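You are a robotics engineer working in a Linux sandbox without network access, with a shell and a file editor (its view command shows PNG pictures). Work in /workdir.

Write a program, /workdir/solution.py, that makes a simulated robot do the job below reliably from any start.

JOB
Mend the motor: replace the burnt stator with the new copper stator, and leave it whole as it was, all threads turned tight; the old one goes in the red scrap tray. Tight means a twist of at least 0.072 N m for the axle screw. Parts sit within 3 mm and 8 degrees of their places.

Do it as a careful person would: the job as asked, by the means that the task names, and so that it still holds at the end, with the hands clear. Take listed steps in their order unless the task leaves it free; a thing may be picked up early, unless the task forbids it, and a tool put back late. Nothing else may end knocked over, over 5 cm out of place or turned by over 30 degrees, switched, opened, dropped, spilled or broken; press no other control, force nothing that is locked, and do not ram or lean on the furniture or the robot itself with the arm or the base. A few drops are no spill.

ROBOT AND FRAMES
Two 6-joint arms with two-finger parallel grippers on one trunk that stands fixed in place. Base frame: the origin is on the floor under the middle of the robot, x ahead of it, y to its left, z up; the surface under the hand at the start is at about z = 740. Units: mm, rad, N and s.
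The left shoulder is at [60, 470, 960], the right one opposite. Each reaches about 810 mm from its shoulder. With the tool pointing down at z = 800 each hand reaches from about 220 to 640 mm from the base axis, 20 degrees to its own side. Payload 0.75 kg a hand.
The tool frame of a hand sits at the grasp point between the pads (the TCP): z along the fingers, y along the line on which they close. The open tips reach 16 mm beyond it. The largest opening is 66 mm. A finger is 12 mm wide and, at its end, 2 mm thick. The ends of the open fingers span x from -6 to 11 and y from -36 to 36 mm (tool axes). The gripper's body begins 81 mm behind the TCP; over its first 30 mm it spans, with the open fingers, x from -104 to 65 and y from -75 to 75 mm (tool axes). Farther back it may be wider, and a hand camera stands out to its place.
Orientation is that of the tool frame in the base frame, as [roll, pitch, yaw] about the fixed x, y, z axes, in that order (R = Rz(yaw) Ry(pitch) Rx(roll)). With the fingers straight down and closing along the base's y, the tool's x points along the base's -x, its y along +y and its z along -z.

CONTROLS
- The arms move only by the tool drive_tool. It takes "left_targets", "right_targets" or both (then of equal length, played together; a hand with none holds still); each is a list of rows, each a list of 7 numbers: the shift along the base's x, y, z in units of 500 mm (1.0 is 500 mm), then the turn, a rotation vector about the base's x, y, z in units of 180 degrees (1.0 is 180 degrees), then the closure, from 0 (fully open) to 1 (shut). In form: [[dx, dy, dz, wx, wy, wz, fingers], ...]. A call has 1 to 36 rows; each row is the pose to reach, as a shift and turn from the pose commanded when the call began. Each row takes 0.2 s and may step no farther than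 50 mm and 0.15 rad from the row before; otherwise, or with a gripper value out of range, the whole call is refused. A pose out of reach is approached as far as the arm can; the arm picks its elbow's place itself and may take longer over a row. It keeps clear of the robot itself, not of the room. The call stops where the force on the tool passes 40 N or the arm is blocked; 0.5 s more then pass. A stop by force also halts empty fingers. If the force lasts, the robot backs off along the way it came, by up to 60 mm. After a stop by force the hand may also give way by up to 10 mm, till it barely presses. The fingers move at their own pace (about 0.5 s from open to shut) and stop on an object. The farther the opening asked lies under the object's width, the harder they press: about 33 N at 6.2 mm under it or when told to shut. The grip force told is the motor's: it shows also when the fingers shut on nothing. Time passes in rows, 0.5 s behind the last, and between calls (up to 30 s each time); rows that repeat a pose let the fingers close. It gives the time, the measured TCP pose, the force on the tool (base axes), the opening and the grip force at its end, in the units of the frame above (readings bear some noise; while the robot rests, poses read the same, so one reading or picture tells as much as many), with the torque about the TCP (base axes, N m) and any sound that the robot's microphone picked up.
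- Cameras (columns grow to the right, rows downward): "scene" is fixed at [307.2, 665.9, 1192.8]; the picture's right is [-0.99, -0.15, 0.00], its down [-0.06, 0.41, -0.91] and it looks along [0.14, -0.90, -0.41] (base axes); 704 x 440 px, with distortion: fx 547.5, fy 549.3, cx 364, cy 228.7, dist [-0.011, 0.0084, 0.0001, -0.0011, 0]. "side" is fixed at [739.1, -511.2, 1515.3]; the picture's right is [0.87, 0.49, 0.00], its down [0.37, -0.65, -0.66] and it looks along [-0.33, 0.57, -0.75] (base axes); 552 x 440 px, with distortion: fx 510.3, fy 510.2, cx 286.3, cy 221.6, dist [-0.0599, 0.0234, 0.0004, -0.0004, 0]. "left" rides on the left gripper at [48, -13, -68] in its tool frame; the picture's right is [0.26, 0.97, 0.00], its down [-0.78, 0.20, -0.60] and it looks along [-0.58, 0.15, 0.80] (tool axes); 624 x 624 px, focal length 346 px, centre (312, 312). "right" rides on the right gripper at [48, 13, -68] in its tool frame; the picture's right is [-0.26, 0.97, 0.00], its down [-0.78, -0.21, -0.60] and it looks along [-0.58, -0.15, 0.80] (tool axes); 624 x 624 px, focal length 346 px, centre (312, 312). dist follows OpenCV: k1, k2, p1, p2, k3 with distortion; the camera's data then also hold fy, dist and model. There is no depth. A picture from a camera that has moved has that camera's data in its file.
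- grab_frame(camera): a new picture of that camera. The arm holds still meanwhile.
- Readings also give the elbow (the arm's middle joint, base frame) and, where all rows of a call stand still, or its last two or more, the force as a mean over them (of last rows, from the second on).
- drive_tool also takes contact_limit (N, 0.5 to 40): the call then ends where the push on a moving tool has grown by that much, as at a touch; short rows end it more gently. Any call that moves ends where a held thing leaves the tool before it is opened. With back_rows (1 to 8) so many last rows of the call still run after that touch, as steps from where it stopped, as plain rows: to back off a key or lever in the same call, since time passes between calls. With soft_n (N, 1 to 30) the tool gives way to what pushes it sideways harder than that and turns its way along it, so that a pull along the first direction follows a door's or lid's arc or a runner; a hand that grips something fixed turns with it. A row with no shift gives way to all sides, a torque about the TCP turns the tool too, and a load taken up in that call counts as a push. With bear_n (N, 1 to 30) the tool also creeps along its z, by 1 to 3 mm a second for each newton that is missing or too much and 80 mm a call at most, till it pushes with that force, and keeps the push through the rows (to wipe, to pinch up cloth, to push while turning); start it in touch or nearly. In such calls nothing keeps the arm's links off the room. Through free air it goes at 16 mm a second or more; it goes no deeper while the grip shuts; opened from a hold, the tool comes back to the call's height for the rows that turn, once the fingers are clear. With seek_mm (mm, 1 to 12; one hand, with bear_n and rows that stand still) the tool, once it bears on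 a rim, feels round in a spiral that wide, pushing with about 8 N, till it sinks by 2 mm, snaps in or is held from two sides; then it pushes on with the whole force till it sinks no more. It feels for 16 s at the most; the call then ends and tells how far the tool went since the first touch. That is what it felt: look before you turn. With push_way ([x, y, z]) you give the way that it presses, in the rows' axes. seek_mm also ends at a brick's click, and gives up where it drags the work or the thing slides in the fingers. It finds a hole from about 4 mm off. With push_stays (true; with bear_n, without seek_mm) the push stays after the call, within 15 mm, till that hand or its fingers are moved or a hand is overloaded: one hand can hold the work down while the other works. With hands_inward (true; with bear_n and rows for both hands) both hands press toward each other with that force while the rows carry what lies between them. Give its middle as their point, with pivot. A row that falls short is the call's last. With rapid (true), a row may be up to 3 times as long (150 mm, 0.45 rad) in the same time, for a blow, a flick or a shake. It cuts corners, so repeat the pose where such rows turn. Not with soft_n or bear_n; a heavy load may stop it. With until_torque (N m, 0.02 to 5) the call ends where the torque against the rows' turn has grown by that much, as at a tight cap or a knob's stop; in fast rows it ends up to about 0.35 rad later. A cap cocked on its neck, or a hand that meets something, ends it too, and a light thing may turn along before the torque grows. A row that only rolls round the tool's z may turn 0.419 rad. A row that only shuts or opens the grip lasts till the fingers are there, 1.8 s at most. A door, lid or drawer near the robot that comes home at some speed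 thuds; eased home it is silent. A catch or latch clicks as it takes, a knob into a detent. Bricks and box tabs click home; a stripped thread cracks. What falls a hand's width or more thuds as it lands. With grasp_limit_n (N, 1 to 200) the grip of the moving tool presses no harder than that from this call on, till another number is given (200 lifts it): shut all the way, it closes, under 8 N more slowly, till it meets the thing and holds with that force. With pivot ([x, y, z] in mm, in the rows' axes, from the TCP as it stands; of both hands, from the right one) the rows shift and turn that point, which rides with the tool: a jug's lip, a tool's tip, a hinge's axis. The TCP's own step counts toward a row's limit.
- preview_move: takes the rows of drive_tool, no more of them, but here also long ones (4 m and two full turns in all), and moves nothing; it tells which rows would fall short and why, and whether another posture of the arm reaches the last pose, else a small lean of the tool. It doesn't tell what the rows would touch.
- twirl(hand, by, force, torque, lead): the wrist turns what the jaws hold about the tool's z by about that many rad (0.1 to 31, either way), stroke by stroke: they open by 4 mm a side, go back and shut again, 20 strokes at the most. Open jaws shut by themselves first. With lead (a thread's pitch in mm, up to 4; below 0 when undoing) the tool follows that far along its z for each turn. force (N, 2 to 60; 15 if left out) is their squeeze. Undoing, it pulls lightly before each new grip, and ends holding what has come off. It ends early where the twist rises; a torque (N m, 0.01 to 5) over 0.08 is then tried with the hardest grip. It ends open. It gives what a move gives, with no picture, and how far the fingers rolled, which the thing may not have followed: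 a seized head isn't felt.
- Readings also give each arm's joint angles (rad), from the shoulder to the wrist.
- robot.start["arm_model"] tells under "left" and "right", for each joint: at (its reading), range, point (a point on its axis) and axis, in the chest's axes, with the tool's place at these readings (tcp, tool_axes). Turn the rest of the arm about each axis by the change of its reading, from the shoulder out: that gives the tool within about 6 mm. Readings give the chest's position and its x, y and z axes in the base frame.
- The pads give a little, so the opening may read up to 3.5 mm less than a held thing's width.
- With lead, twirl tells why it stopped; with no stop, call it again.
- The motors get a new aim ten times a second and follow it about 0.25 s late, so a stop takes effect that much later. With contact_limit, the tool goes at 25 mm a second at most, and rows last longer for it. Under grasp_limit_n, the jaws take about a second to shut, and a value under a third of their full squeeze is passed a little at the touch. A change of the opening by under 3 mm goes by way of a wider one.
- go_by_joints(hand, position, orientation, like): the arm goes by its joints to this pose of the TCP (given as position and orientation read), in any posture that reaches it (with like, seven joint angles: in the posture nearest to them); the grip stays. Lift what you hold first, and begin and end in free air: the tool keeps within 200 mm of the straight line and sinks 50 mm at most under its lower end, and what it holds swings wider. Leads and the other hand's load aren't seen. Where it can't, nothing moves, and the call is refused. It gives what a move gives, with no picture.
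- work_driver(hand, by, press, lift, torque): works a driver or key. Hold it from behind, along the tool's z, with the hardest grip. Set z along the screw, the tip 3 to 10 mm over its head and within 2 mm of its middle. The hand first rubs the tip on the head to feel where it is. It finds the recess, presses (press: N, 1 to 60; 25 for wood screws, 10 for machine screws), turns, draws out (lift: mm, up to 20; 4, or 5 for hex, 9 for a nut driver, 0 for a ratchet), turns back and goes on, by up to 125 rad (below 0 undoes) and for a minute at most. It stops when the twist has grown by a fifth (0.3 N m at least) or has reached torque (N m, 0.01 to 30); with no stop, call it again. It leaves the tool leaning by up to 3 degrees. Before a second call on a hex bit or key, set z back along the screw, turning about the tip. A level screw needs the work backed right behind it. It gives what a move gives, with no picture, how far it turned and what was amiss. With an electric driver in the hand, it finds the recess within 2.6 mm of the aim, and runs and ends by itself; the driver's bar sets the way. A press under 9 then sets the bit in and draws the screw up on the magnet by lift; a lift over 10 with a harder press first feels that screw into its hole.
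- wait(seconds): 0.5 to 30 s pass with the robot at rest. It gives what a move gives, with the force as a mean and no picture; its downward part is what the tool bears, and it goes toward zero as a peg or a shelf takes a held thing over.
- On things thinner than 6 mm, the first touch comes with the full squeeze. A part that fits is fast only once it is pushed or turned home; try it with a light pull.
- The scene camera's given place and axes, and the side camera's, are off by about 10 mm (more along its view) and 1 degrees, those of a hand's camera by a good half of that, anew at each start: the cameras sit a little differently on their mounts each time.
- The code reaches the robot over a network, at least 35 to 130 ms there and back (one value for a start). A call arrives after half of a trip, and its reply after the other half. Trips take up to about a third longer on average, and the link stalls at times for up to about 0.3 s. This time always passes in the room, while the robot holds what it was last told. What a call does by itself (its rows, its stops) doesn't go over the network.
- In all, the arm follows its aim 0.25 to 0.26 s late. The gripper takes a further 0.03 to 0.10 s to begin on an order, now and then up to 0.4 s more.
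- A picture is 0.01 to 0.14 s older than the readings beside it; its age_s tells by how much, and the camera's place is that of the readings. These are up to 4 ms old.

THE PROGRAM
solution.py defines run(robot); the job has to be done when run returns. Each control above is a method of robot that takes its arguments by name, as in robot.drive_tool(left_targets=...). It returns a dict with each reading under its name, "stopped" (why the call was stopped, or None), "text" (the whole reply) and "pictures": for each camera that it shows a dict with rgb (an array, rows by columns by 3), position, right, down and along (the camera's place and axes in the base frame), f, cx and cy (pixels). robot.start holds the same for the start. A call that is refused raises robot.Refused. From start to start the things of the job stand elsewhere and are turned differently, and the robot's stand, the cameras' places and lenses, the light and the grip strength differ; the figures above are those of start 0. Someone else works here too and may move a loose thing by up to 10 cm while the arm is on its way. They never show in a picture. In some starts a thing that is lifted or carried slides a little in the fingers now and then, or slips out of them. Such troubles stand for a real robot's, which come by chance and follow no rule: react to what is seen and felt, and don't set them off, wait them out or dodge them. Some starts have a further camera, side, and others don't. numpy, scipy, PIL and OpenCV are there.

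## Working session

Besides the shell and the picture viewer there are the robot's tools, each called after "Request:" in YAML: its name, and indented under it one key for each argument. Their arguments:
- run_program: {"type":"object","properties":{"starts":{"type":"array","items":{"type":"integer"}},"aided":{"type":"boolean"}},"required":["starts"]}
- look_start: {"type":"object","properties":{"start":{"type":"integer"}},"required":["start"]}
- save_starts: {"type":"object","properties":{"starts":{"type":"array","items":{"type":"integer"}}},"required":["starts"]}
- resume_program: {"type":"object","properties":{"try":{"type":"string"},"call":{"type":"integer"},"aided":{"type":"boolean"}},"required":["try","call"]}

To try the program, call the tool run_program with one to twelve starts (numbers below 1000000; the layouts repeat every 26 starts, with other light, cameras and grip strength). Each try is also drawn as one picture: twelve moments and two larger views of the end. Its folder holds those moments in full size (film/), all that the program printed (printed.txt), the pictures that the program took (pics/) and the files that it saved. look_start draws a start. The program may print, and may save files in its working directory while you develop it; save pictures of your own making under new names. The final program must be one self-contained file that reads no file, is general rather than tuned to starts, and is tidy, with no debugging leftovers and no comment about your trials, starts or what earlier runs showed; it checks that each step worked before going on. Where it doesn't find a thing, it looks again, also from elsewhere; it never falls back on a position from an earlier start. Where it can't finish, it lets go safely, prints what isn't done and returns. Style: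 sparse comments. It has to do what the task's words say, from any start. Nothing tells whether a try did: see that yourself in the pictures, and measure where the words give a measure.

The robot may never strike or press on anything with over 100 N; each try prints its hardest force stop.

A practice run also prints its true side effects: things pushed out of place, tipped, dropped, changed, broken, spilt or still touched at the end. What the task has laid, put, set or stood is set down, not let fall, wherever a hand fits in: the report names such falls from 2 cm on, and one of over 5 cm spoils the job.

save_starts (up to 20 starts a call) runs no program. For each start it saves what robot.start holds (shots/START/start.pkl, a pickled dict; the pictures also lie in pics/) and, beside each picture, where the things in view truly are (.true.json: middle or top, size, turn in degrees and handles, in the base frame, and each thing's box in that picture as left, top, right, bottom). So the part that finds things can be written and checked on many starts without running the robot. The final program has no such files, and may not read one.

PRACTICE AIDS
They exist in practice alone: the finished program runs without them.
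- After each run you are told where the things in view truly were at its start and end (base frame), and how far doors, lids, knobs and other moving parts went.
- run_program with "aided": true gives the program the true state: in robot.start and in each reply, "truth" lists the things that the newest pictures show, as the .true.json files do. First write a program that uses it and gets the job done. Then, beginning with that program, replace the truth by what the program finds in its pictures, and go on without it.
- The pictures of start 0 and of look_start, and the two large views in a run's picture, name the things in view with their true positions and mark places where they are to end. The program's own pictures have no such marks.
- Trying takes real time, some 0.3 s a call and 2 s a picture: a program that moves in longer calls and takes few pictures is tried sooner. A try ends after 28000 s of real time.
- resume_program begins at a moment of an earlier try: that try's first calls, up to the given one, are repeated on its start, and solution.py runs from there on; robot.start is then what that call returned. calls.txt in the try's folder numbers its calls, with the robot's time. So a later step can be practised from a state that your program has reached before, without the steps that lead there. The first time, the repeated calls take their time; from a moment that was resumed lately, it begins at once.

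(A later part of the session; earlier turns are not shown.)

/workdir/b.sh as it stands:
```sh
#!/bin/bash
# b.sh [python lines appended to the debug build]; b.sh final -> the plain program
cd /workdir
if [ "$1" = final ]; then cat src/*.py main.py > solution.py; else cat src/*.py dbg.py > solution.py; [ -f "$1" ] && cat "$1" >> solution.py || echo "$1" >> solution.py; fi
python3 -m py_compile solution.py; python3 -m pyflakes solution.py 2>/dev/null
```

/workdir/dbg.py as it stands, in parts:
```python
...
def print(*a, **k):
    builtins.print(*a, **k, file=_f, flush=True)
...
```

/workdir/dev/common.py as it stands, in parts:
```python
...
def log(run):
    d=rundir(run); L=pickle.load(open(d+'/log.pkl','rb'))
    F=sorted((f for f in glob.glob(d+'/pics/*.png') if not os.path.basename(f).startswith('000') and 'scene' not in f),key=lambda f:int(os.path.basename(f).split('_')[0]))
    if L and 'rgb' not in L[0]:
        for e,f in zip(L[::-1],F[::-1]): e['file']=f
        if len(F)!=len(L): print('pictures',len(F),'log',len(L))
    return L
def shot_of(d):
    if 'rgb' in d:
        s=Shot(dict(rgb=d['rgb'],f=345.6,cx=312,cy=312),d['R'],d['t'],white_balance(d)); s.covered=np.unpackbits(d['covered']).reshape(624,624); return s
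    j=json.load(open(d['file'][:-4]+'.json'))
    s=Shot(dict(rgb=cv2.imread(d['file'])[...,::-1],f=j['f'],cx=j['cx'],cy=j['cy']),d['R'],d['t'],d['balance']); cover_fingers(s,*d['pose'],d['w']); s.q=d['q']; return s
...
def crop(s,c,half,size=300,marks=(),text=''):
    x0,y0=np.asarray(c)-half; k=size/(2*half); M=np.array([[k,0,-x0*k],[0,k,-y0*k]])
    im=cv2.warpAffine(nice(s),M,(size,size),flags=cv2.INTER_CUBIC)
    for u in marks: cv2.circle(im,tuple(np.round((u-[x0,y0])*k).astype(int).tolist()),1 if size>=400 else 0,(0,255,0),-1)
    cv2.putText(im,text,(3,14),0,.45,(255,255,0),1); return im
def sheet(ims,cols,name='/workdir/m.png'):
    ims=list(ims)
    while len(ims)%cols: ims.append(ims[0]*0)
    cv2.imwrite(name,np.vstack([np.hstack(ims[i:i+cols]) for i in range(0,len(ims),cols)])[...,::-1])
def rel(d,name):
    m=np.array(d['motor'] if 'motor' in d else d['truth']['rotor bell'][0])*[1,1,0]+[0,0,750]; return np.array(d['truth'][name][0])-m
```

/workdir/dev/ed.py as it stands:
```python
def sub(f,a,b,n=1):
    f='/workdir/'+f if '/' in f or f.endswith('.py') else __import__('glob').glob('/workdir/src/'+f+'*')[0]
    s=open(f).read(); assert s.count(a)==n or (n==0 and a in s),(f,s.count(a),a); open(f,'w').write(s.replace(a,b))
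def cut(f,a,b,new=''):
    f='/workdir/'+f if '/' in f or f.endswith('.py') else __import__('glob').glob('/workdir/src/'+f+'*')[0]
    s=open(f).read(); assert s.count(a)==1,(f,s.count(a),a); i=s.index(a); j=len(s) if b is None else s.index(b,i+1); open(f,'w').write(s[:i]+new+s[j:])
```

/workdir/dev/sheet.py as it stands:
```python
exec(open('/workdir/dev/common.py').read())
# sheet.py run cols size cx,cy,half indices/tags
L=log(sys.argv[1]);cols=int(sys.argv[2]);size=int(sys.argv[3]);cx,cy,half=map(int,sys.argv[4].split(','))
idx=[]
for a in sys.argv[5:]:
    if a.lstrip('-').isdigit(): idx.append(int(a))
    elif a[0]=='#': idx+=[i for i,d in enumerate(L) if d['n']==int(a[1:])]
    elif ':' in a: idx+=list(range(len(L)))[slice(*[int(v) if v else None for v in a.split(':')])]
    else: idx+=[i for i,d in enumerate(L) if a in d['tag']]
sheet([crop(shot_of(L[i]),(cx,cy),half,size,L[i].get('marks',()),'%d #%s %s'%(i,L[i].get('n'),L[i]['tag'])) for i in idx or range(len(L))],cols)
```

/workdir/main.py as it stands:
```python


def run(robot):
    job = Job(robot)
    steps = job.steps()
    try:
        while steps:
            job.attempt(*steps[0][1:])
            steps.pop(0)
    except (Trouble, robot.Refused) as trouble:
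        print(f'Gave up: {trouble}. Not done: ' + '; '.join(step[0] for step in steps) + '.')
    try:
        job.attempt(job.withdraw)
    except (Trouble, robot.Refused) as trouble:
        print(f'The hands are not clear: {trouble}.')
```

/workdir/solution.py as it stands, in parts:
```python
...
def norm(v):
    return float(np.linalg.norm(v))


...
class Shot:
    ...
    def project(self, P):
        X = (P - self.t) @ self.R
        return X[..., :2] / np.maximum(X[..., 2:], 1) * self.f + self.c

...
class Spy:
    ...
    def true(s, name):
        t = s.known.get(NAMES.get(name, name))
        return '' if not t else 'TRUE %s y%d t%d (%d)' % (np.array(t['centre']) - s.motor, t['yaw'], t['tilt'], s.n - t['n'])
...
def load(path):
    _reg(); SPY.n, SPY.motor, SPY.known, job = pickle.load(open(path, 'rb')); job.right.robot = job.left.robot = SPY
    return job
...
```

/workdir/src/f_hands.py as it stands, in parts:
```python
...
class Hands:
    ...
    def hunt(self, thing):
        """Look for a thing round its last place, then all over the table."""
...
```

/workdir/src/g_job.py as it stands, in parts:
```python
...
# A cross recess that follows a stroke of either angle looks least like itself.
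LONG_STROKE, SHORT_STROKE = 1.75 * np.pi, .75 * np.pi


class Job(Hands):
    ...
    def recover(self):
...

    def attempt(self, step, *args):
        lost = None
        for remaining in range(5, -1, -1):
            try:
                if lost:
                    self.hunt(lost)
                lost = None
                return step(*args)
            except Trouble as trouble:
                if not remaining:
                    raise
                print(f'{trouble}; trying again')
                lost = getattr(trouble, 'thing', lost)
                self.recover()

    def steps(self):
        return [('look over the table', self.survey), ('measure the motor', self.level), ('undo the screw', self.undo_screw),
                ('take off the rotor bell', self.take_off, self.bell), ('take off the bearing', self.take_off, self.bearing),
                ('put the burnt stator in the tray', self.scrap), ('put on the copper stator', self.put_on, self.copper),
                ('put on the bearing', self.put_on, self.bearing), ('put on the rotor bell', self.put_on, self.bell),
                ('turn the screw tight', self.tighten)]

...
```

```bash
cd /workdir && sed -n 158,200p runs/044_start34/out.txt | cut -c1-200; awk '/STEP 9/,0' runs/044_start26/out.txt | grep -v -E "shift|fit screw" | cut -c1-190
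```

```text
    #173 travel right 1 [-116.  165.   58.] yaw 30 lean 1 miss [-1. -0. -0.]
      land True 1 at [-115.59  164.95   22.87] miss [-0.89 -0.13 -1.77] [-0.1 -0.  -0.2] sag [ -1. -22. -11.   1.   4.  -3.]
    #175 release at [-116.52  166.81   11.43] F [-11.0, -11.2, 9.3]
      #179 fit burnt stator m1.00 s0.86 n62 [-117.55  165.83   11.03] d [-0.42 -0.19  0.03] [-0.2  0.1] y0.8 TRUE [-117.  166.    2.] y-90 t0 (0)
STEP 6 put on the copper stator: call 179, 276 s, real 445 s
    #180 travel right 1 [-56. 117.  79.] yaw 41 lean 0 miss [-1. -2. -1.]
      #182 fit copper stator m0.62 s0.95 n148 [  2.02 166.49  12.86] d [ 0.18 -0.24 -0.85] [17.5  2.7] y7.0 TRUE [  2. 169.   5.] y7 t18 (0)
    grasp right copper stator [1.33 0.52 0.32]
    grasp left copper stator [inf  0.  0.]
    grasp right copper stator [1.33 0.52 0.32]
    #184 travel right 1 [  4. 152.  59.] yaw 38 lean 31 miss [-1. -1. -3.]
      #185 fit copper stator NONE [  2.02 166.49  12.86] TRUE [  3. 106.  -1.] y-6 t0 (0)
the copper stator is not where it was; trying again
  HUNT copper stator [  2.02 166.49  12.86]
    #189 travel right 1 [-59. 113. 120.] yaw 41 lean 0 miss [-2. -1. -0.]
      #190 fit copper stator NONE [ 0.  0. 42.] TRUE [  3. 106.  -1.] y-6 t0 (0)
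      #190 fit copper stator NONE [ 0.  0. 50.] TRUE [  3. 106.  -1.] y-6 t0 (0)
      #190 fit copper stator NONE [ 0.  0. 58.] TRUE [  3. 106.  -1.] y-6 t0 (0)
      #190 fit copper stator NONE [ 0.  0. 66.] TRUE [  3. 106.  -1.] y-6 t0 (0)
      #190 fit copper stator NONE [ 0.  0. 74.] TRUE [  3. 106.  -1.] y-6 t0 (0)
      #190 fit copper stator NONE [ 0.  0. 82.] TRUE [  3. 106.  -1.] y-6 t0 (0)
      #190 fit copper stator m0.65 s0.99 n155 [  1.38 106.15   8.8 ] d [ 1.78  0.35 -3.2 ] [-0.8  0.6] y-6.7 TRUE [  3. 106.  -1.] y-6 t0 (0)
    #191 travel right 1 [-31.  82.  74.] yaw 37 lean 0 miss [ 0. -0.  1.]
      #192 fit copper stator m0.71 s0.95 n148 [  2.03 105.73   8.17] d [ 0.65 -0.42 -0.63] [-0.2  0.1] y-6.4 TRUE [  3. 106.  -1.] y-6 t0 (0)
    grasp right copper stator [1.12 0.52 0.22]
    grasp left copper stator [inf  0.  0.]
    grasp right copper stator [1.12 0.52 0.22]
    #194 travel right 1 [  3. 106.  57.] yaw 24 lean 13 miss [-2. -2. -2.]
      #195 fit copper stator m0.78 s0.90 n141 [  2.55 106.39   8.79] d [0.52 0.66 0.62] [-0.1  0.1] y-6.4 TRUE [  3. 106.  -1.] y-6 t0 (0)
      land True 1 at [  3.23 106.69  36.21] miss [-0.49 -0.45  0.63] [ 0.1 -0.2 -0.1] sag [  0. -16. -19.   0.   8.  -1.]
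      #197 fit copper stator m0.74 s0.90 n140 [  1.83 106.08   7.4 ] d [-0.73 -0.32 -1.39] [-0.3  0.2] y-6.6 TRUE [  3. 106.  -1.] y-6 t0 (0)
      land True 1 at [  2.5  106.37  10.81] miss [-0.73  0.25 -0.77] [-0.3  0.3  0.1] sag [ -1. -19. -13.   1.   3.  -1.]
      #199 fit copper stator m0.68 s0.82 n128 [  2.13 106.07   7.36] d [ 0.31 -0.01 -0.04] [-0.2  0.1] y-6.3 TRUE [  3. 106.  -1.] y-6 t0 (0)
    #200 gripped [  3.19 107.11  10.14] w 40.1
    lifted [  0.66 104.61  22.44] w 40.1 held [1.96 0.   2.41]
      #202 fit copper stator m0.60 s0.81 n116 [  0.73 104.45  19.79] d [1.37 0.42 0.1 ] [-0.7  0.2] y-6.5 TRUE [  1. 104.  11.] y-6 t1 (0)
      #202 fit copper stator m0.60 s0.81 n116 [  0.61 104.42  19.91] d [-0.12 -0.03  0.12] [-0.8  0.5] y-6.6 TRUE [  1. 104.  11.] y-6 t1 (0)
      held [ 0.64 -0.14  2.46] [ 0.1 12.5] w 40.1
    spot right 1.54 [-152. -160.  -10.]
    #205 travel right 3 [-152. -160.   50.] yaw 30 lean 12 miss [0. 0. 2.]
      #206 fit copper stator m0.58 s0.80 n115 [-151.64 -159.88   48.79] d [ 0.23  0.08 -0.27] [ 0.3 -0.3] y0.1 TRUE [-151. -159.   39.] y1 t1 (0)
      #206 fit copper stator m0.57 s0.80 n115 [-151.66 -159.88   48.81] d [-0.02 -0.    0.02] [ 0.2 -0.3] y0.1 TRUE [-151. -159.   39.] y1 t1 (0)
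      held [ 0.48 -0.17  2.74] [ 0.  12.4] w 40.1
STEP 9 turn the screw tight: call 298, 406 s, real 599 s
    #302 travel right 3 [ 0.  0. 99.] yaw -159 lean 0 miss [-1.  1.  2.]
    #305 screw 9.87 TRUE [-1. -2. 70.] y28 t21 (0) TRUE [ 0.  0. 62.] y-88 t0 (0)
      land True 1 at [-3.76 -4.1  86.6 ] miss [0.1  0.25 0.87] [ 0.  -0.1  0. ] sag [  1. -18. -16.   2.   6.  -0.]
    pinch True 2 w 7.7 [-3.67 -4.06 87.17] [-3.5, -2.2, 1.9] grip 33.0 TRUE [ 1.  0. 42.] y-90 t0 (0)
    twist True 2.59 of 2.60 [-1.53 -1.87 90.46] w 7.8 F [4.1, 2.3, -0.3] T [0.09, 0.04, -0.02]
    #311 screw 6.10 TRUE [-1.  2. 70.] y70 t23 (0) TRUE [ 0.  0. 62.] y-91 t0 (0)
    likeness 0.347
      land True 3 at [-1.51 -0.69 86.6 ] miss [-0.1  -0.37 -0.13] [-0.2  0.2  0. ] sag [  1. -19. -15.   1.   5.   1.]
    pinch True 4 w 7.4 [-1.32 -1.76 85.46] [-7.8, -5.4, 1.2] grip 32.7 TRUE [ 1.  0. 42.] y-90 t0 (0)
    twist True 2.60 of 2.60 [-0.1  -1.16 87.36] w 7.5 F [-0.6, -0.6, -0.4] T [0.12, -0.03, -0.01]
    #319 screw 5.23 TRUE [ 0.  0. 66.] y117 t0 (0) TRUE [ 0.  0. 62.] y-91 t0 (0)
    likeness 0.596
      land True 6 at [-1.25 -1.01 86.6 ] miss [0.16 1.43 1.17] [ 0.1 -0.1 -0. ] sag [  1. -23.  -9.   1.   2.   1.]
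    pinch True 7 w 7.7 [-0.69 -0.89 87.67] [-4.7, -1.9, 4.2] grip 32.5 TRUE [ 1.  0. 42.] y-90 t0 (0)
    twist True 2.59 of 2.60 [ 0.   -1.29 87.06] w 7.7 F [6.7, 5.0, -0.7] T [-0.04, 0.06, 0.02]
    #330 screw 3.77 TRUE [ 0.  0. 65.] y166 t0 (0) TRUE [ 0.  0. 62.] y-91 t0 (0)
    likeness 0.380
    pinch True 1 w 7.8 [-1.07 -0.8  86.87] [4.9, 3.9, 0.0] grip 33.0 TRUE [ 1.  0. 42.] y-90 t0 (0)
    twist True 2.59 of 2.60 [-0.38 -1.71 86.17] w 7.8 F [-4.4, -3.5, 0.7] T [0.09, -0.32, 0.02]
    #335 screw 3.93 TRUE [ 0.  0. 64.] y-145 t0 (0) TRUE [ 0.  0. 62.] y-91 t0 (0)
    likeness 0.594
    pinch True 1 w 7.7 [-1.68 -0.75 86.07] [9.0, 7.0, 0.3] grip 33.2 TRUE [ 1.  0. 42.] y-90 t0 (0)
    twist True 2.59 of 2.60 [-0.78 -1.86 85.37] w 7.7 F [0.2, 0.1, 0.2] T [-0.06, -0.21, 0.0]
    #340 screw 3.08 TRUE [ 0.  0. 63.] y-98 t0 (0) TRUE [ 0.  0. 62.] y-91 t0 (0)
    likeness 0.396
    pinch True 1 w 8.0 [-1.14 -0.99 85.87] [8.6, 6.1, 0.7] grip 32.7 TRUE [ 1.  0. 42.] y-90 t0 (0)
    twist True 2.59 of 2.60 [-0.45 -2.19 85.27] w 8.0 F [-1.8, -2.2, 0.2] T [0.02, -0.22, 0.02]
    #345 screw 2.40 TRUE [ 0.  0. 63.] y-49 t0 (0) TRUE [ 0.  0. 62.] y-91 t0 (0)
    likeness 0.695
    pinch True 1 w 8.0 [-1.29 -0.74 85.68] [9.1, 5.8, 0.3] grip 32.9 TRUE [ 1.  0. 42.] y-90 t0 (0)
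    twist True 2.59 of 2.60 [-0.6  -1.45 84.88] w 8.0 F [6.5, 4.6, -0.4] T [0.01, 0.0, 0.07]
    #350 screw 1.99 TRUE [ 0.  0. 62.] y-3 t0 (0) TRUE [ 0.  0. 62.] y-91 t0 (0)
    likeness 0.566
      land True 1 at [-1.33 -0.62 85.4 ] miss [-0.73 -0.08  0.39] [0.2 0.  0.2] sag [  1. -22. -10.   1.   3.   2.]
    pinch True 2 w 7.6 [-1.97 -0.92 85.26] [4.6, 4.1, 5.9] grip 33.5 TRUE [ 1.  0. 42.] y-90 t0 (0)
    twist True 2.59 of 2.60 [-0.68 -2.13 84.56] w 7.7 F [3.5, 2.3, -2.6] T [0.04, -0.25, 0.04]
    #356 screw 1.29 TRUE [ 0.  0. 61.] y45 t0 (0) TRUE [ 0.  0. 62.] y-91 t0 (0)
    likeness 0.720
      land True 1 at [-1.21 -0.6  85.1 ] miss [-0.39  0.22  0.69] [ 0.3 -0.1  0.1] sag [  1. -21. -12.  -0.   4.   3.]
    pinch True 2 w 7.7 [-1.5  -0.68 85.29] [-0.8, 0.5, 5.2] grip 33.0 TRUE [ 1.  0. 42.] y-90 t0 (0)
    twist True -0.55 of -0.54 [ 1.03  1.67 85.68] w 7.4 F [2.8, 2.2, -8.5] T [0.11, -0.21, 0.03]
    #362 screw 1.15 TRUE [ 0.  0. 61.] y-90 t0 (0) TRUE [ 0.  0. 62.] y-91 t0 (0)
    likeness 0.649
    pinch True 1 w 7.1 [-1.42 -0.79 85.48] [11.0, 7.4, 0.6] grip 32.6 TRUE [ 1.  0. 42.] y-90 t0 (0)
    twist True -0.55 of -0.54 [ 0.69  1.16 85.36] w 7.4 F [11.7, 8.0, -0.2] T [-0.07, 0.13, 0.05]
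    #367 screw 1.05 TRUE [ 0.  0. 61.] y135 t0 (0) TRUE [ 0.  0. 62.] y-91 t0 (0)
    likeness 0.576
      land True 6 at [-0.98 -0.73 85.1 ] miss [-0.27 -0.49 -0.92] [-0.   0.  -0.1] sag [  1. -20. -12.   0.   2.   1.]
    pinch True 7 w 7.7 [-1.55 -0.92 83.97] [-9.8, -7.1, 2.1] grip 32.6 TRUE [ 1.  0. 42.] y-90 t0 (0)
    twist True -0.56 of -0.54 [ 1.19  1.75 85.15] w 7.2 F [1.7, 1.3, -3.1] T [0.27, -0.22, 0.09]
    #378 screw 0.99 TRUE [ 0.  0. 61.] y101 t0 (0) TRUE [ 0.  0. 62.] y-91 t0 (0)
    likeness 0.404
      land True 2 at [-1.02 -0.73 85.1 ] miss [ 0.5  -1.   -0.33] [ 0.  -0.1 -0.1] sag [  2. -19. -13.   0.   4.   1.]
    pinch True 3 w 7.8 [-0.92 -0.83 84.57] [-4.3, -2.0, 5.2] grip 33.5 TRUE [ 1.  0. 42.] y-90 t0 (0)
    twist True -0.56 of -0.54 [ 0.81  1.53 85.17] w 7.9 F [6.3, 4.7, -0.6] T [0.12, -0.08, 0.12]
    #385 screw 1.07 TRUE [ 0.  0. 61.] y98 t0 (0) TRUE [ 0.  0. 62.] y-91 t0 (0)
    likeness 0.948
      land True 3 at [-0.99 -0.7  85.1 ] miss [-0.49  0.44  0.78] [0.1 0.  0.1] sag [  1. -18. -14.  -0.   4.   1.]
    pinch True 4 w 7.3 [-1.28 -0.65 85.68] [-2.5, -2.2, 4.5] grip 33.5 TRUE [ 1.  0. 42.] y-90 t0 (0)
  #390 555s drive_tool {} stopped in row 7 (right hand): the held thing left the tool; the commanded pose is now the measured one []
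    twist False -0.56 of -0.54 [-0.77  1.33 88.44] w 0.0 F [-2.1, -1.2, 0.3] T [0.05, 0.01, 0.0]
    #395 travel right 4 [ 0.  0. 99.] yaw 65 lean 0 miss [-0. -1. -0.]
    #398 screw 0.96 TRUE [ 0.  0. 61.] y75 t0 (0) TRUE [ 0.  0. 62.] y-92 t0 (0)
    likeness 0.868
      land True 2 at [-1.25 -0.75 85.1 ] miss [ 0.27 -0.22 -0.82] [-0.3  0.3 -0.2] sag [  1. -21.  -9.   0.   1.   1.]
    pinch True 3 w 7.7 [-0.37 -1.08 83.97] [-0.1, 1.3, 6.1] grip 33.1 TRUE [ 1.  0. 42.] y-90 t0 (0)
    twist True -0.56 of -0.54 [ 0.74  0.3  85.06] w 7.5 F [11.8, 8.0, 3.2] T [-0.11, 0.24, 0.05]
    #405 screw 0.38 TRUE [ 0.  0. 61.] y75 t0 (0) TRUE [ 0.  0. 62.] y-92 t0 (0)
    likeness 0.851
      land True 1 at [-0.95 -0.71 85.1 ] miss [ 0.23 -1.05 -0.73] [ 0.  -0.1  0. ] sag [  2. -21. -11.   0.   2.   2.]
    pinch True 2 w 7.5 [-1.02 -0.76 84.16] [-5.3, -3.8, 2.8] grip 33.3 TRUE [ 1.  0. 42.] y-90 t0 (0)
    twist True -0.56 of -0.54 [ 1.42  2.3  85.64] w 7.6 F [-3.6, -2.4, -5.7] T [0.26, -0.31, 0.06]
    #411 screw 0.55 TRUE [ 0.  0. 61.] y75 t0 (0) TRUE [ 0.  0. 62.] y-92 t0 (0)
    likeness 0.976
    pinch True 1 w 7.5 [-0.92 -0.56 84.76] [-2.8, -2.5, 0.5] grip 33.3 TRUE [ 1.  0. 42.] y-90 t0 (0)
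    twist True -0.55 of -0.54 [ 1.21  1.9  85.45] w 7.5 F [9.3, 6.8, 0.5] T [-0.05, 0.11, 0.07]
    #416 screw 1.17 TRUE [ 0.  0. 61.] y75 t0 (0) TRUE [ 0.  0. 62.] y-92 t0 (0)
    likeness 0.976
STEP 10 withdraw: call 416, 585 s, real 845 s
    #420 travel right 1 [-214. -254.  273.] yaw -1 lean 0 miss [-1.  0.  5.]
DONE call 420, 595 s, real 854 s, cpu 69 s, 217 MB
```

```bash
cd /workdir && cat > /tmp/e2.py <<'E'
exec(open('/workdir/dev/ed.py').read())
cut('g','    def attempt(self, step, *args):','    def steps(self):','''    def attempt(self, step, *args):
        lost = None
        for count in range(TRIES):
            try:
                if count:
                    self.recover()
                if lost:
                    self.hunt(lost)
                lost = None
                return step(*args)
            except Trouble as trouble:
                if count == TRIES - 1:
                    raise
                print(f'{trouble}; trying again')
                lost = getattr(trouble, 'thing', lost)

''')
sub('g','''LONG_STROKE, SHORT_STROKE = 1.75 * np.pi, .75 * np.pi
''','''LONG_STROKE, SHORT_STROKE = 1.75 * np.pi, .75 * np.pi
TRIES = 6
''')
E
python3 /tmp/e2.py && ./b.sh final
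```

```text
(no output)
```

Request:
run_program:
  starts: [53,58,61,64,66,68,73,74]

```text
start 53: the program ran to its end; ended at 554 s after 377 calls; force stops 0; side effects: none; picture: runs/045_start53/film.png
truly, at the start (base frame, mm): copper stator middle [356.0, -189.0, 749.0], turned 160.0 degrees; ball bearing middle [465.0, -150.0, 798.0], turned -90.0 degrees; rotor bell middle [465.0, -150.0, 792.0], turned -90.0 degrees; brass cup washer middle [465.0, -150.0, 812.0], turned -90.0 degrees; axle screw middle [465.0, -150.0, 811.0], turned -90.0 degrees; burnt stator middle [465.0, -150.0, 784.0], turned -90.0 degrees; scrap top [340.0, 75.0, 744.0], turned -105.0 degrees; yellow screwdriver middle [381.0, -322.0, 824.0], turned -113.0 degrees; red scrap tray middle [340.0, 75.0, 756.0], turned -105.0 degrees; screwdriver holder middle [389.0, -303.0, 768.0], turned -113.0 degrees; stator holder middle [480.0, 65.0, 749.0], turned -90.0 degrees
truly, at the end (base frame, mm): copper stator middle [465.0, -150.0, 784.0], turned 120.0 degrees; ball bearing middle [465.0, -150.0, 798.0], turned -91.0 degrees; rotor bell middle [465.0, -150.0, 792.0], turned -30.0 degrees; brass cup washer middle [465.0, -150.0, 812.0], turned -30.0 degrees; axle screw middle [465.0, -150.0, 811.0], turned 43.0 degrees; burnt stator middle [336.0, 60.0, 752.0], turned -90.0 degrees; scrap top [340.0, 75.0, 744.0], turned -105.0 degrees; yellow screwdriver middle [381.0, -322.0, 824.0], turned -113.0 degrees; screwdriver holder middle [389.0, -303.0, 768.0], turned -113.0 degrees; red scrap tray middle [340.0, 75.0, 756.0], turned -105.0 degrees

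start 58: the program ran to its end; ended at 651 s after 458 calls; force stops 0; side effects: none; picture: runs/045_start58/film.png
truly, at the start (base frame, mm): copper stator middle [540.0, -235.0, 749.0], turned 57.0 degrees; ball bearing middle [515.0, -100.0, 798.0], turned -90.0 degrees; rotor bell middle [515.0, -100.0, 792.0], turned -90.0 degrees; brass cup washer middle [515.0, -100.0, 812.0], turned -90.0 degrees; axle screw middle [515.0, -100.0, 811.0], turned -90.0 degrees; scrap top [412.0, 165.0, 744.0], turned -80.0 degrees; red scrap tray middle [412.0, 165.0, 756.0], turned -80.0 degrees; yellow screwdriver middle [605.0, -389.0, 824.0], turned -66.0 degrees; stator holder middle [530.0, 115.0, 749.0], turned -90.0 degrees; screwdriver holder middle [597.0, -371.0, 768.0], turned -66.0 degrees
truly, at the end (base frame, mm): copper stator middle [515.0, -100.0, 784.0], turned 60.0 degrees; rotor bell middle [515.0, -101.0, 792.0], turned -90.0 degrees; brass cup washer middle [516.0, -100.0, 812.0], turned 135.0 degrees; axle screw middle [515.0, -100.0, 811.0], turned 14.0 degrees; burnt stator middle [417.0, 164.0, 752.0], turned -55.0 degrees; scrap top [412.0, 165.0, 744.0], turned -80.0 degrees; yellow screwdriver middle [605.0, -389.0, 824.0], turned -66.0 degrees; red scrap tray middle [412.0, 165.0, 756.0], turned -80.0 degrees; screwdriver holder middle [597.0, -371.0, 768.0], turned -66.0 degrees

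start 61: the program ran to its end; ended at 489 s after 327 calls; force stops 0; side effects: none; picture: runs/045_start61/film.png
truly, at the start (base frame, mm): copper stator middle [328.0, -88.0, 749.0], turned -114.0 degrees; ball bearing middle [465.0, -100.0, 798.0], turned -90.0 degrees; rotor bell middle [465.0, -100.0, 792.0], turned -90.0 degrees; brass cup washer middle [465.0, -100.0, 812.0], turned -90.0 degrees; axle screw middle [465.0, -100.0, 811.0], turned -90.0 degrees; burnt stator middle [465.0, -100.0, 784.0], turned -90.0 degrees; scrap top [318.0, 121.0, 744.0], turned -87.0 degrees; yellow screwdriver middle [461.0, -319.0, 824.0], turned -90.0 degrees; red scrap tray middle [318.0, 121.0, 756.0], turned -87.0 degrees; screwdriver holder middle [461.0, -299.0, 768.0], turned -90.0 degrees; stator holder middle [480.0, 115.0, 749.0], turned -90.0 degrees; motor leaflet middle [760.0, -191.0, 873.0], turned -98.0 degrees
truly, at the end (base frame, mm): copper stator middle [465.0, -100.0, 784.0], turned -120.0 degrees; ball bearing middle [465.0, -100.0, 798.0], turned -95.0 degrees; rotor bell middle [464.0, -100.0, 792.0], turned -90.0 degrees; brass cup washer middle [465.0, -100.0, 812.0], turned -87.0 degrees; axle screw middle [465.0, -100.0, 811.0], turned 3.0 degrees; burnt stator middle [321.0, 105.0, 752.0], turned -57.0 degrees; scrap top [318.0, 121.0, 744.0], turned -87.0 degrees; yellow screwdriver middle [461.0, -319.0, 824.0], turned -90.0 degrees; screwdriver holder middle [461.0, -299.0, 768.0], turned -90.0 degrees; red scrap tray middle [318.0, 121.0, 756.0], turned -87.0 degrees; stator holder middle [480.0, 115.0, 749.0], turned -90.0 degrees

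start 64: the program ran to its end; ended at 549 s after 383 calls; force stops 0; side effects: none; picture: runs/045_start64/film.png
truly, at the start (base frame, mm): copper stator middle [403.0, -77.0, 754.0], turned 91.0 degrees; ball bearing middle [465.0, -100.0, 798.0], turned -90.0 degrees; rotor bell middle [465.0, -100.0, 792.0], turned -90.0 degrees; brass cup washer middle [465.0, -100.0, 812.0], turned -90.0 degrees; axle screw middle [465.0, -100.0, 811.0], turned -90.0 degrees; burnt stator middle [465.0, -100.0, 784.0], turned -90.0 degrees; scrap top [335.0, 96.0, 744.0], turned -77.0 degrees; red scrap tray middle [335.0, 96.0, 756.0], turned -77.0 degrees; stator holder middle [480.0, 115.0, 749.0], turned -90.0 degrees; yellow screwdriver middle [558.0, -278.0, 824.0], turned -82.0 degrees; screwdriver holder middle [555.0, -258.0, 768.0], turned -82.0 degrees
truly, at the end (base frame, mm): copper stator middle [465.0, -100.0, 784.0], turned 90.0 degrees; ball bearing middle [465.0, -100.0, 798.0], turned -90.0 degrees; rotor bell middle [466.0, -100.0, 792.0], turned -90.0 degrees; brass cup washer middle [466.0, -100.0, 812.0], turned -134.0 degrees; axle screw middle [465.0, -100.0, 811.0], turned -25.0 degrees; burnt stator middle [333.0, 88.0, 752.0], turned -86.0 degrees; scrap top [335.0, 96.0, 744.0], turned -77.0 degrees; yellow screwdriver middle [558.0, -278.0, 824.0], turned -82.0 degrees; screwdriver holder middle [555.0, -258.0, 768.0], turned -82.0 degrees; red scrap tray middle [335.0, 96.0, 756.0], turned -77.0 degrees; stator holder middle [480.0, 115.0, 749.0], turned -90.0 degrees

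start 66: the program ran to its end; ended at 546 s after 368 calls; force stops 0; side effects: none; picture: runs/045_start66/film.png
truly, at the start (base frame, mm): copper stator middle [483.0, 187.0, 749.0], turned 150.0 degrees; ball bearing middle [465.0, -100.0, 798.0], turned -90.0 degrees; rotor bell middle [465.0, -100.0, 792.0], turned -90.0 degrees; brass cup washer middle [465.0, -100.0, 812.0], turned -90.0 degrees; axle screw middle [465.0, -100.0, 811.0], turned -90.0 degrees; burnt stator middle [465.0, -100.0, 784.0], turned -90.0 degrees; scrap top [358.0, 172.0, 744.0], turned -95.0 degrees; red scrap tray middle [358.0, 172.0, 756.0], turned -95.0 degrees; stator holder middle [480.0, 115.0, 749.0], turned -90.0 degrees; yellow screwdriver middle [392.0, -376.0, 824.0], turned -82.0 degrees; screwdriver holder middle [389.0, -356.0, 768.0], turned -82.0 degrees; motor leaflet middle [666.0, -51.0, 873.0], turned -94.0 degrees
truly, at the end (base frame, mm): copper stator middle [465.0, -100.0, 784.0], turned 120.0 degrees; ball bearing middle [465.0, -100.0, 798.0], turned -94.0 degrees; rotor bell middle [465.0, -100.0, 792.0], turned -90.0 degrees; brass cup washer middle [465.0, -100.0, 812.0], turned -90.0 degrees; axle screw middle [465.0, -100.0, 811.0], turned 0.0 degrees; burnt stator middle [364.0, 174.0, 752.0], turned -54.0 degrees; scrap top [359.0, 172.0, 744.0], turned -95.0 degrees; yellow screwdriver middle [392.0, -376.0, 824.0], turned -82.0 degrees; screwdriver holder middle [389.0, -356.0, 768.0], turned -82.0 degrees; red scrap tray middle [359.0, 172.0, 756.0], turned -95.0 degrees; stator holder middle [480.0, 115.0, 749.0], turned -90.0 degrees

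start 68: the program ran to its end; ended at 538 s after 366 calls; force stops 0; side effects: none; picture: runs/045_start68/film.png
truly, at the start (base frame, mm): copper stator middle [366.0, -79.0, 755.0], turned 167.0 degrees; ball bearing middle [465.0, -200.0, 798.0], turned -90.0 degrees; rotor bell middle [465.0, -200.0, 792.0], turned -90.0 degrees; brass cup washer middle [465.0, -200.0, 812.0], turned -90.0 degrees; axle screw middle [465.0, -200.0, 811.0], turned -90.0 degrees; burnt stator middle [465.0, -200.0, 784.0], turned -90.0 degrees; scrap top [342.0, 69.0, 744.0], turned -110.0 degrees; red scrap tray middle [342.0, 69.0, 756.0], turned -110.0 degrees; stator holder middle [414.0, -70.0, 749.0], turned -100.0 degrees; yellow screwdriver middle [531.0, -433.0, 824.0], turned -71.0 degrees; screwdriver holder middle [525.0, -414.0, 768.0], turned -71.0 degrees; motor leaflet middle [733.0, -97.0, 873.0], turned -82.0 degrees
truly, at the end (base frame, mm): copper stator middle [465.0, -199.0, 784.0], turned 180.0 degrees; ball bearing middle [465.0, -200.0, 798.0], turned -118.0 degrees; rotor bell middle [466.0, -200.0, 792.0], turned -90.0 degrees; brass cup washer middle [465.0, -200.0, 812.0], turned -101.0 degrees; axle screw middle [465.0, -200.0, 811.0], turned 100.0 degrees; burnt stator middle [339.0, 62.0, 752.0], turned -89.0 degrees; scrap top [342.0, 69.0, 744.0], turned -110.0 degrees; yellow screwdriver middle [531.0, -433.0, 824.0], turned -71.0 degrees; screwdriver holder middle [525.0, -414.0, 768.0], turned -71.0 degrees; red scrap tray middle [342.0, 69.0, 756.0], turned -110.0 degrees
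the copper stator is not where it was; trying again

start 73: the program ran to its end; ended at 525 s after 352 calls; force stops 0; side effects: none; picture: runs/045_start73/film.png
truly, at the start (base frame, mm): copper stator middle [519.0, -136.0, 749.0], turned 5.0 degrees; ball bearing middle [415.0, -50.0, 798.0], turned -90.0 degrees; rotor bell middle [415.0, -50.0, 792.0], turned -90.0 degrees; brass cup washer middle [415.0, -50.0, 812.0], turned -90.0 degrees; axle screw middle [415.0, -50.0, 811.0], turned -90.0 degrees; burnt stator middle [415.0, -50.0, 784.0], turned -90.0 degrees; scrap top [318.0, 127.0, 744.0], turned -94.0 degrees; yellow screwdriver middle [410.0, -349.0, 824.0], turned -120.0 degrees; red scrap tray middle [318.0, 127.0, 756.0], turned -94.0 degrees; screwdriver holder middle [420.0, -331.0, 768.0], turned -120.0 degrees; stator holder middle [430.0, 165.0, 749.0], turned -90.0 degrees; motor leaflet middle [708.0, 43.0, 873.0], turned -76.0 degrees
truly, at the end (base frame, mm): copper stator middle [415.0, -50.0, 784.0], turned 0.0 degrees; ball bearing middle [415.0, -50.0, 798.0], turned -76.0 degrees; rotor bell middle [416.0, -50.0, 792.0], turned -90.0 degrees; brass cup washer middle [415.0, -50.0, 812.0], turned -90.0 degrees; axle screw middle [415.0, -50.0, 811.0], turned 39.0 degrees; burnt stator middle [319.0, 108.0, 752.0], turned -93.0 degrees; scrap top [318.0, 127.0, 744.0], turned -94.0 degrees; yellow screwdriver middle [410.0, -349.0, 824.0], turned -120.0 degrees; screwdriver holder middle [420.0, -331.0, 768.0], turned -120.0 degrees; stator holder middle [430.0, 165.0, 749.0], turned -90.0 degrees; red scrap tray middle [318.0, 127.0, 756.0], turned -94.0 degrees
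the bearing slipped out of the fingers; trying again

start 74: the program ran to its end; ended at 647 s after 456 calls; force stops 0; side effects: none; picture: runs/045_start74/film.png
truly, at the start (base frame, mm): copper stator middle [549.0, -42.0, 749.0], turned 8.0 degrees; ball bearing middle [515.0, -150.0, 798.0], turned -90.0 degrees; rotor bell middle [515.0, -150.0, 792.0], turned -90.0 degrees; brass cup washer middle [515.0, -150.0, 812.0], turned -90.0 degrees; axle screw middle [515.0, -150.0, 811.0], turned -90.0 degrees; burnt stator middle [515.0, -150.0, 784.0], turned -90.0 degrees; scrap top [370.0, 38.0, 744.0], turned -110.0 degrees; yellow screwdriver middle [541.0, -361.0, 824.0], turned -68.0 degrees; red scrap tray middle [370.0, 38.0, 756.0], turned -110.0 degrees; screwdriver holder middle [533.0, -343.0, 768.0], turned -68.0 degrees; stator holder middle [530.0, 65.0, 749.0], turned -90.0 degrees
truly, at the end (base frame, mm): copper stator middle [515.0, -150.0, 784.0], turned 0.0 degrees; ball bearing middle [515.0, -150.0, 798.0], turned -135.0 degrees; rotor bell middle [516.0, -150.0, 792.0], turned -90.0 degrees; brass cup washer middle [515.0, -150.0, 812.0], turned -99.0 degrees; axle screw middle [515.0, -150.0, 811.0], turned -32.0 degrees; burnt stator middle [369.0, 28.0, 752.0], turned -89.0 degrees; scrap top [370.0, 38.0, 744.0], turned -110.0 degrees; yellow screwdriver middle [541.0, -361.0, 824.0], turned -68.0 degrees; screwdriver holder middle [533.0, -343.0, 768.0], turned -68.0 degrees
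```

View /workdir/runs/045_start58/film.png

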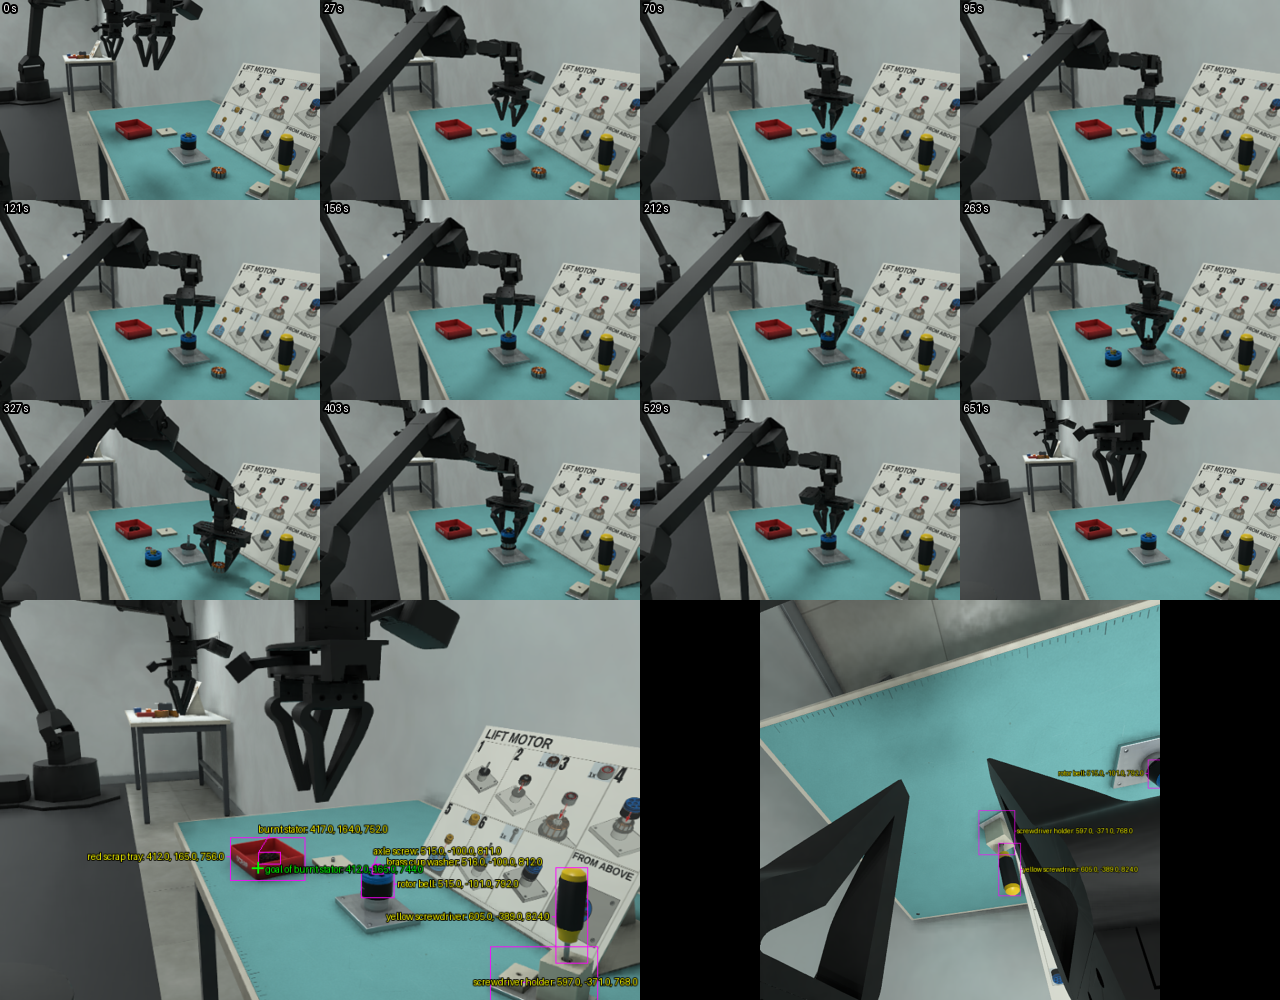

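```bash
cd /workdir && cp solution.py dev/solution_045.py; python3 - <<'E'
import json,glob
for f in sorted(glob.glob('/workdir/shots/0/pics/*.true.json'))[:4]:
    for x in json.load(open(f))['things']:
        if 'washer' in x['name'] or 'screw' == x['name'][-5:]: print(f[-22:],x)
E
cat runs/045_start58/printed.txt | head; python3 dev/sheet.py 044_start33 3 420 312,330,200 '#345' '#354'; cp m.png m1.png; python3 - <<'E'
exec(open('/workdir/dev/common.py').read())
ims=[]
def pick(run,tag,idx,where=None):
    L=[d for d in log(run) if tag in d['tag']]
    for i in idx:
        d=L[i]; s=shot_of(d); P=rel(d,'brass cup washer'); c=s.project(P); k=s.f[0]/norm(s.t-P)
        im=crop(s,c,int(22*k),300,(),'%s #%d'%(run,d['n'])); ims.append(im)
pick('044_start28','tighten',[0]); pick('044_start34','tighten',[0]); pick('044_start26','tighten',[0,3])
pick('044_start20','take_off rotor',[0,2,-2,-1])
pick('044_start20','put_on rotor',[0,2,-2,-1])
sheet(ims,4)
E
```

```text
ics/000_left.true.json {'name': 'brass cup washer', 'centre': [515.0, -150.0, 812.0], 'size': [17.0, 17.0, 9.0], 'yaw': -90.0, 'tilt': 0, 'foot_top_z': [808.0, 817.0]}
ics/000_left.true.json {'name': 'axle screw', 'centre': [515.0, -150.0, 811.0], 'size': [9.0, 9.0, 20.0], 'yaw': -90.0, 'tilt': 0, 'foot_top_z': [801.0, 821.0]}
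cs/000_right.true.json {'name': 'brass cup washer', 'centre': [515.0, -150.0, 812.0], 'size': [17.0, 17.0, 9.0], 'yaw': -90.0, 'tilt': 0, 'foot_top_z': [808.0, 817.0], 'box': [537, 219, 567, 244]}
cs/000_right.true.json {'name': 'axle screw', 'centre': [515.0, -150.0, 811.0], 'size': [9.0, 9.0, 20.0], 'yaw': -90.0, 'tilt': 0, 'foot_top_z': [801.0, 821.0], 'box': [549, 228, 563, 240]}
cs/000_scene.true.json {'name': 'brass cup washer', 'centre': [515.0, -150.0, 812.0], 'size': [17.0, 17.0, 9.0], 'yaw': -90.0, 'tilt': 0, 'foot_top_z': [808.0, 817.0], 'box': [315, 209, 326, 217]}
cs/000_scene.true.json {'name': 'axle screw', 'centre': [515.0, -150.0, 811.0], 'size': [9.0, 9.0, 20.0], 'yaw': -90.0, 'tilt': 0, 'foot_top_z': [801.0, 821.0], 'box': [317, 207, 323, 211]}
ics/000_side.true.json {'name': 'brass cup washer', 'centre': [515.0, -150.0, 812.0], 'size': [17.0, 17.0, 9.0], 'yaw': -90.0, 'tilt': 0, 'foot_top_z': [808.0, 817.0], 'box': [279, 308, 291, 321]}
ics/000_side.true.json {'name': 'axle screw', 'centre': [515.0, -150.0, 811.0], 'size': [9.0, 9.0, 20.0], 'yaw': -90.0, 'tilt': 0, 'foot_top_z': [801.0, 821.0], 'box': [282, 310, 288, 316]}
```

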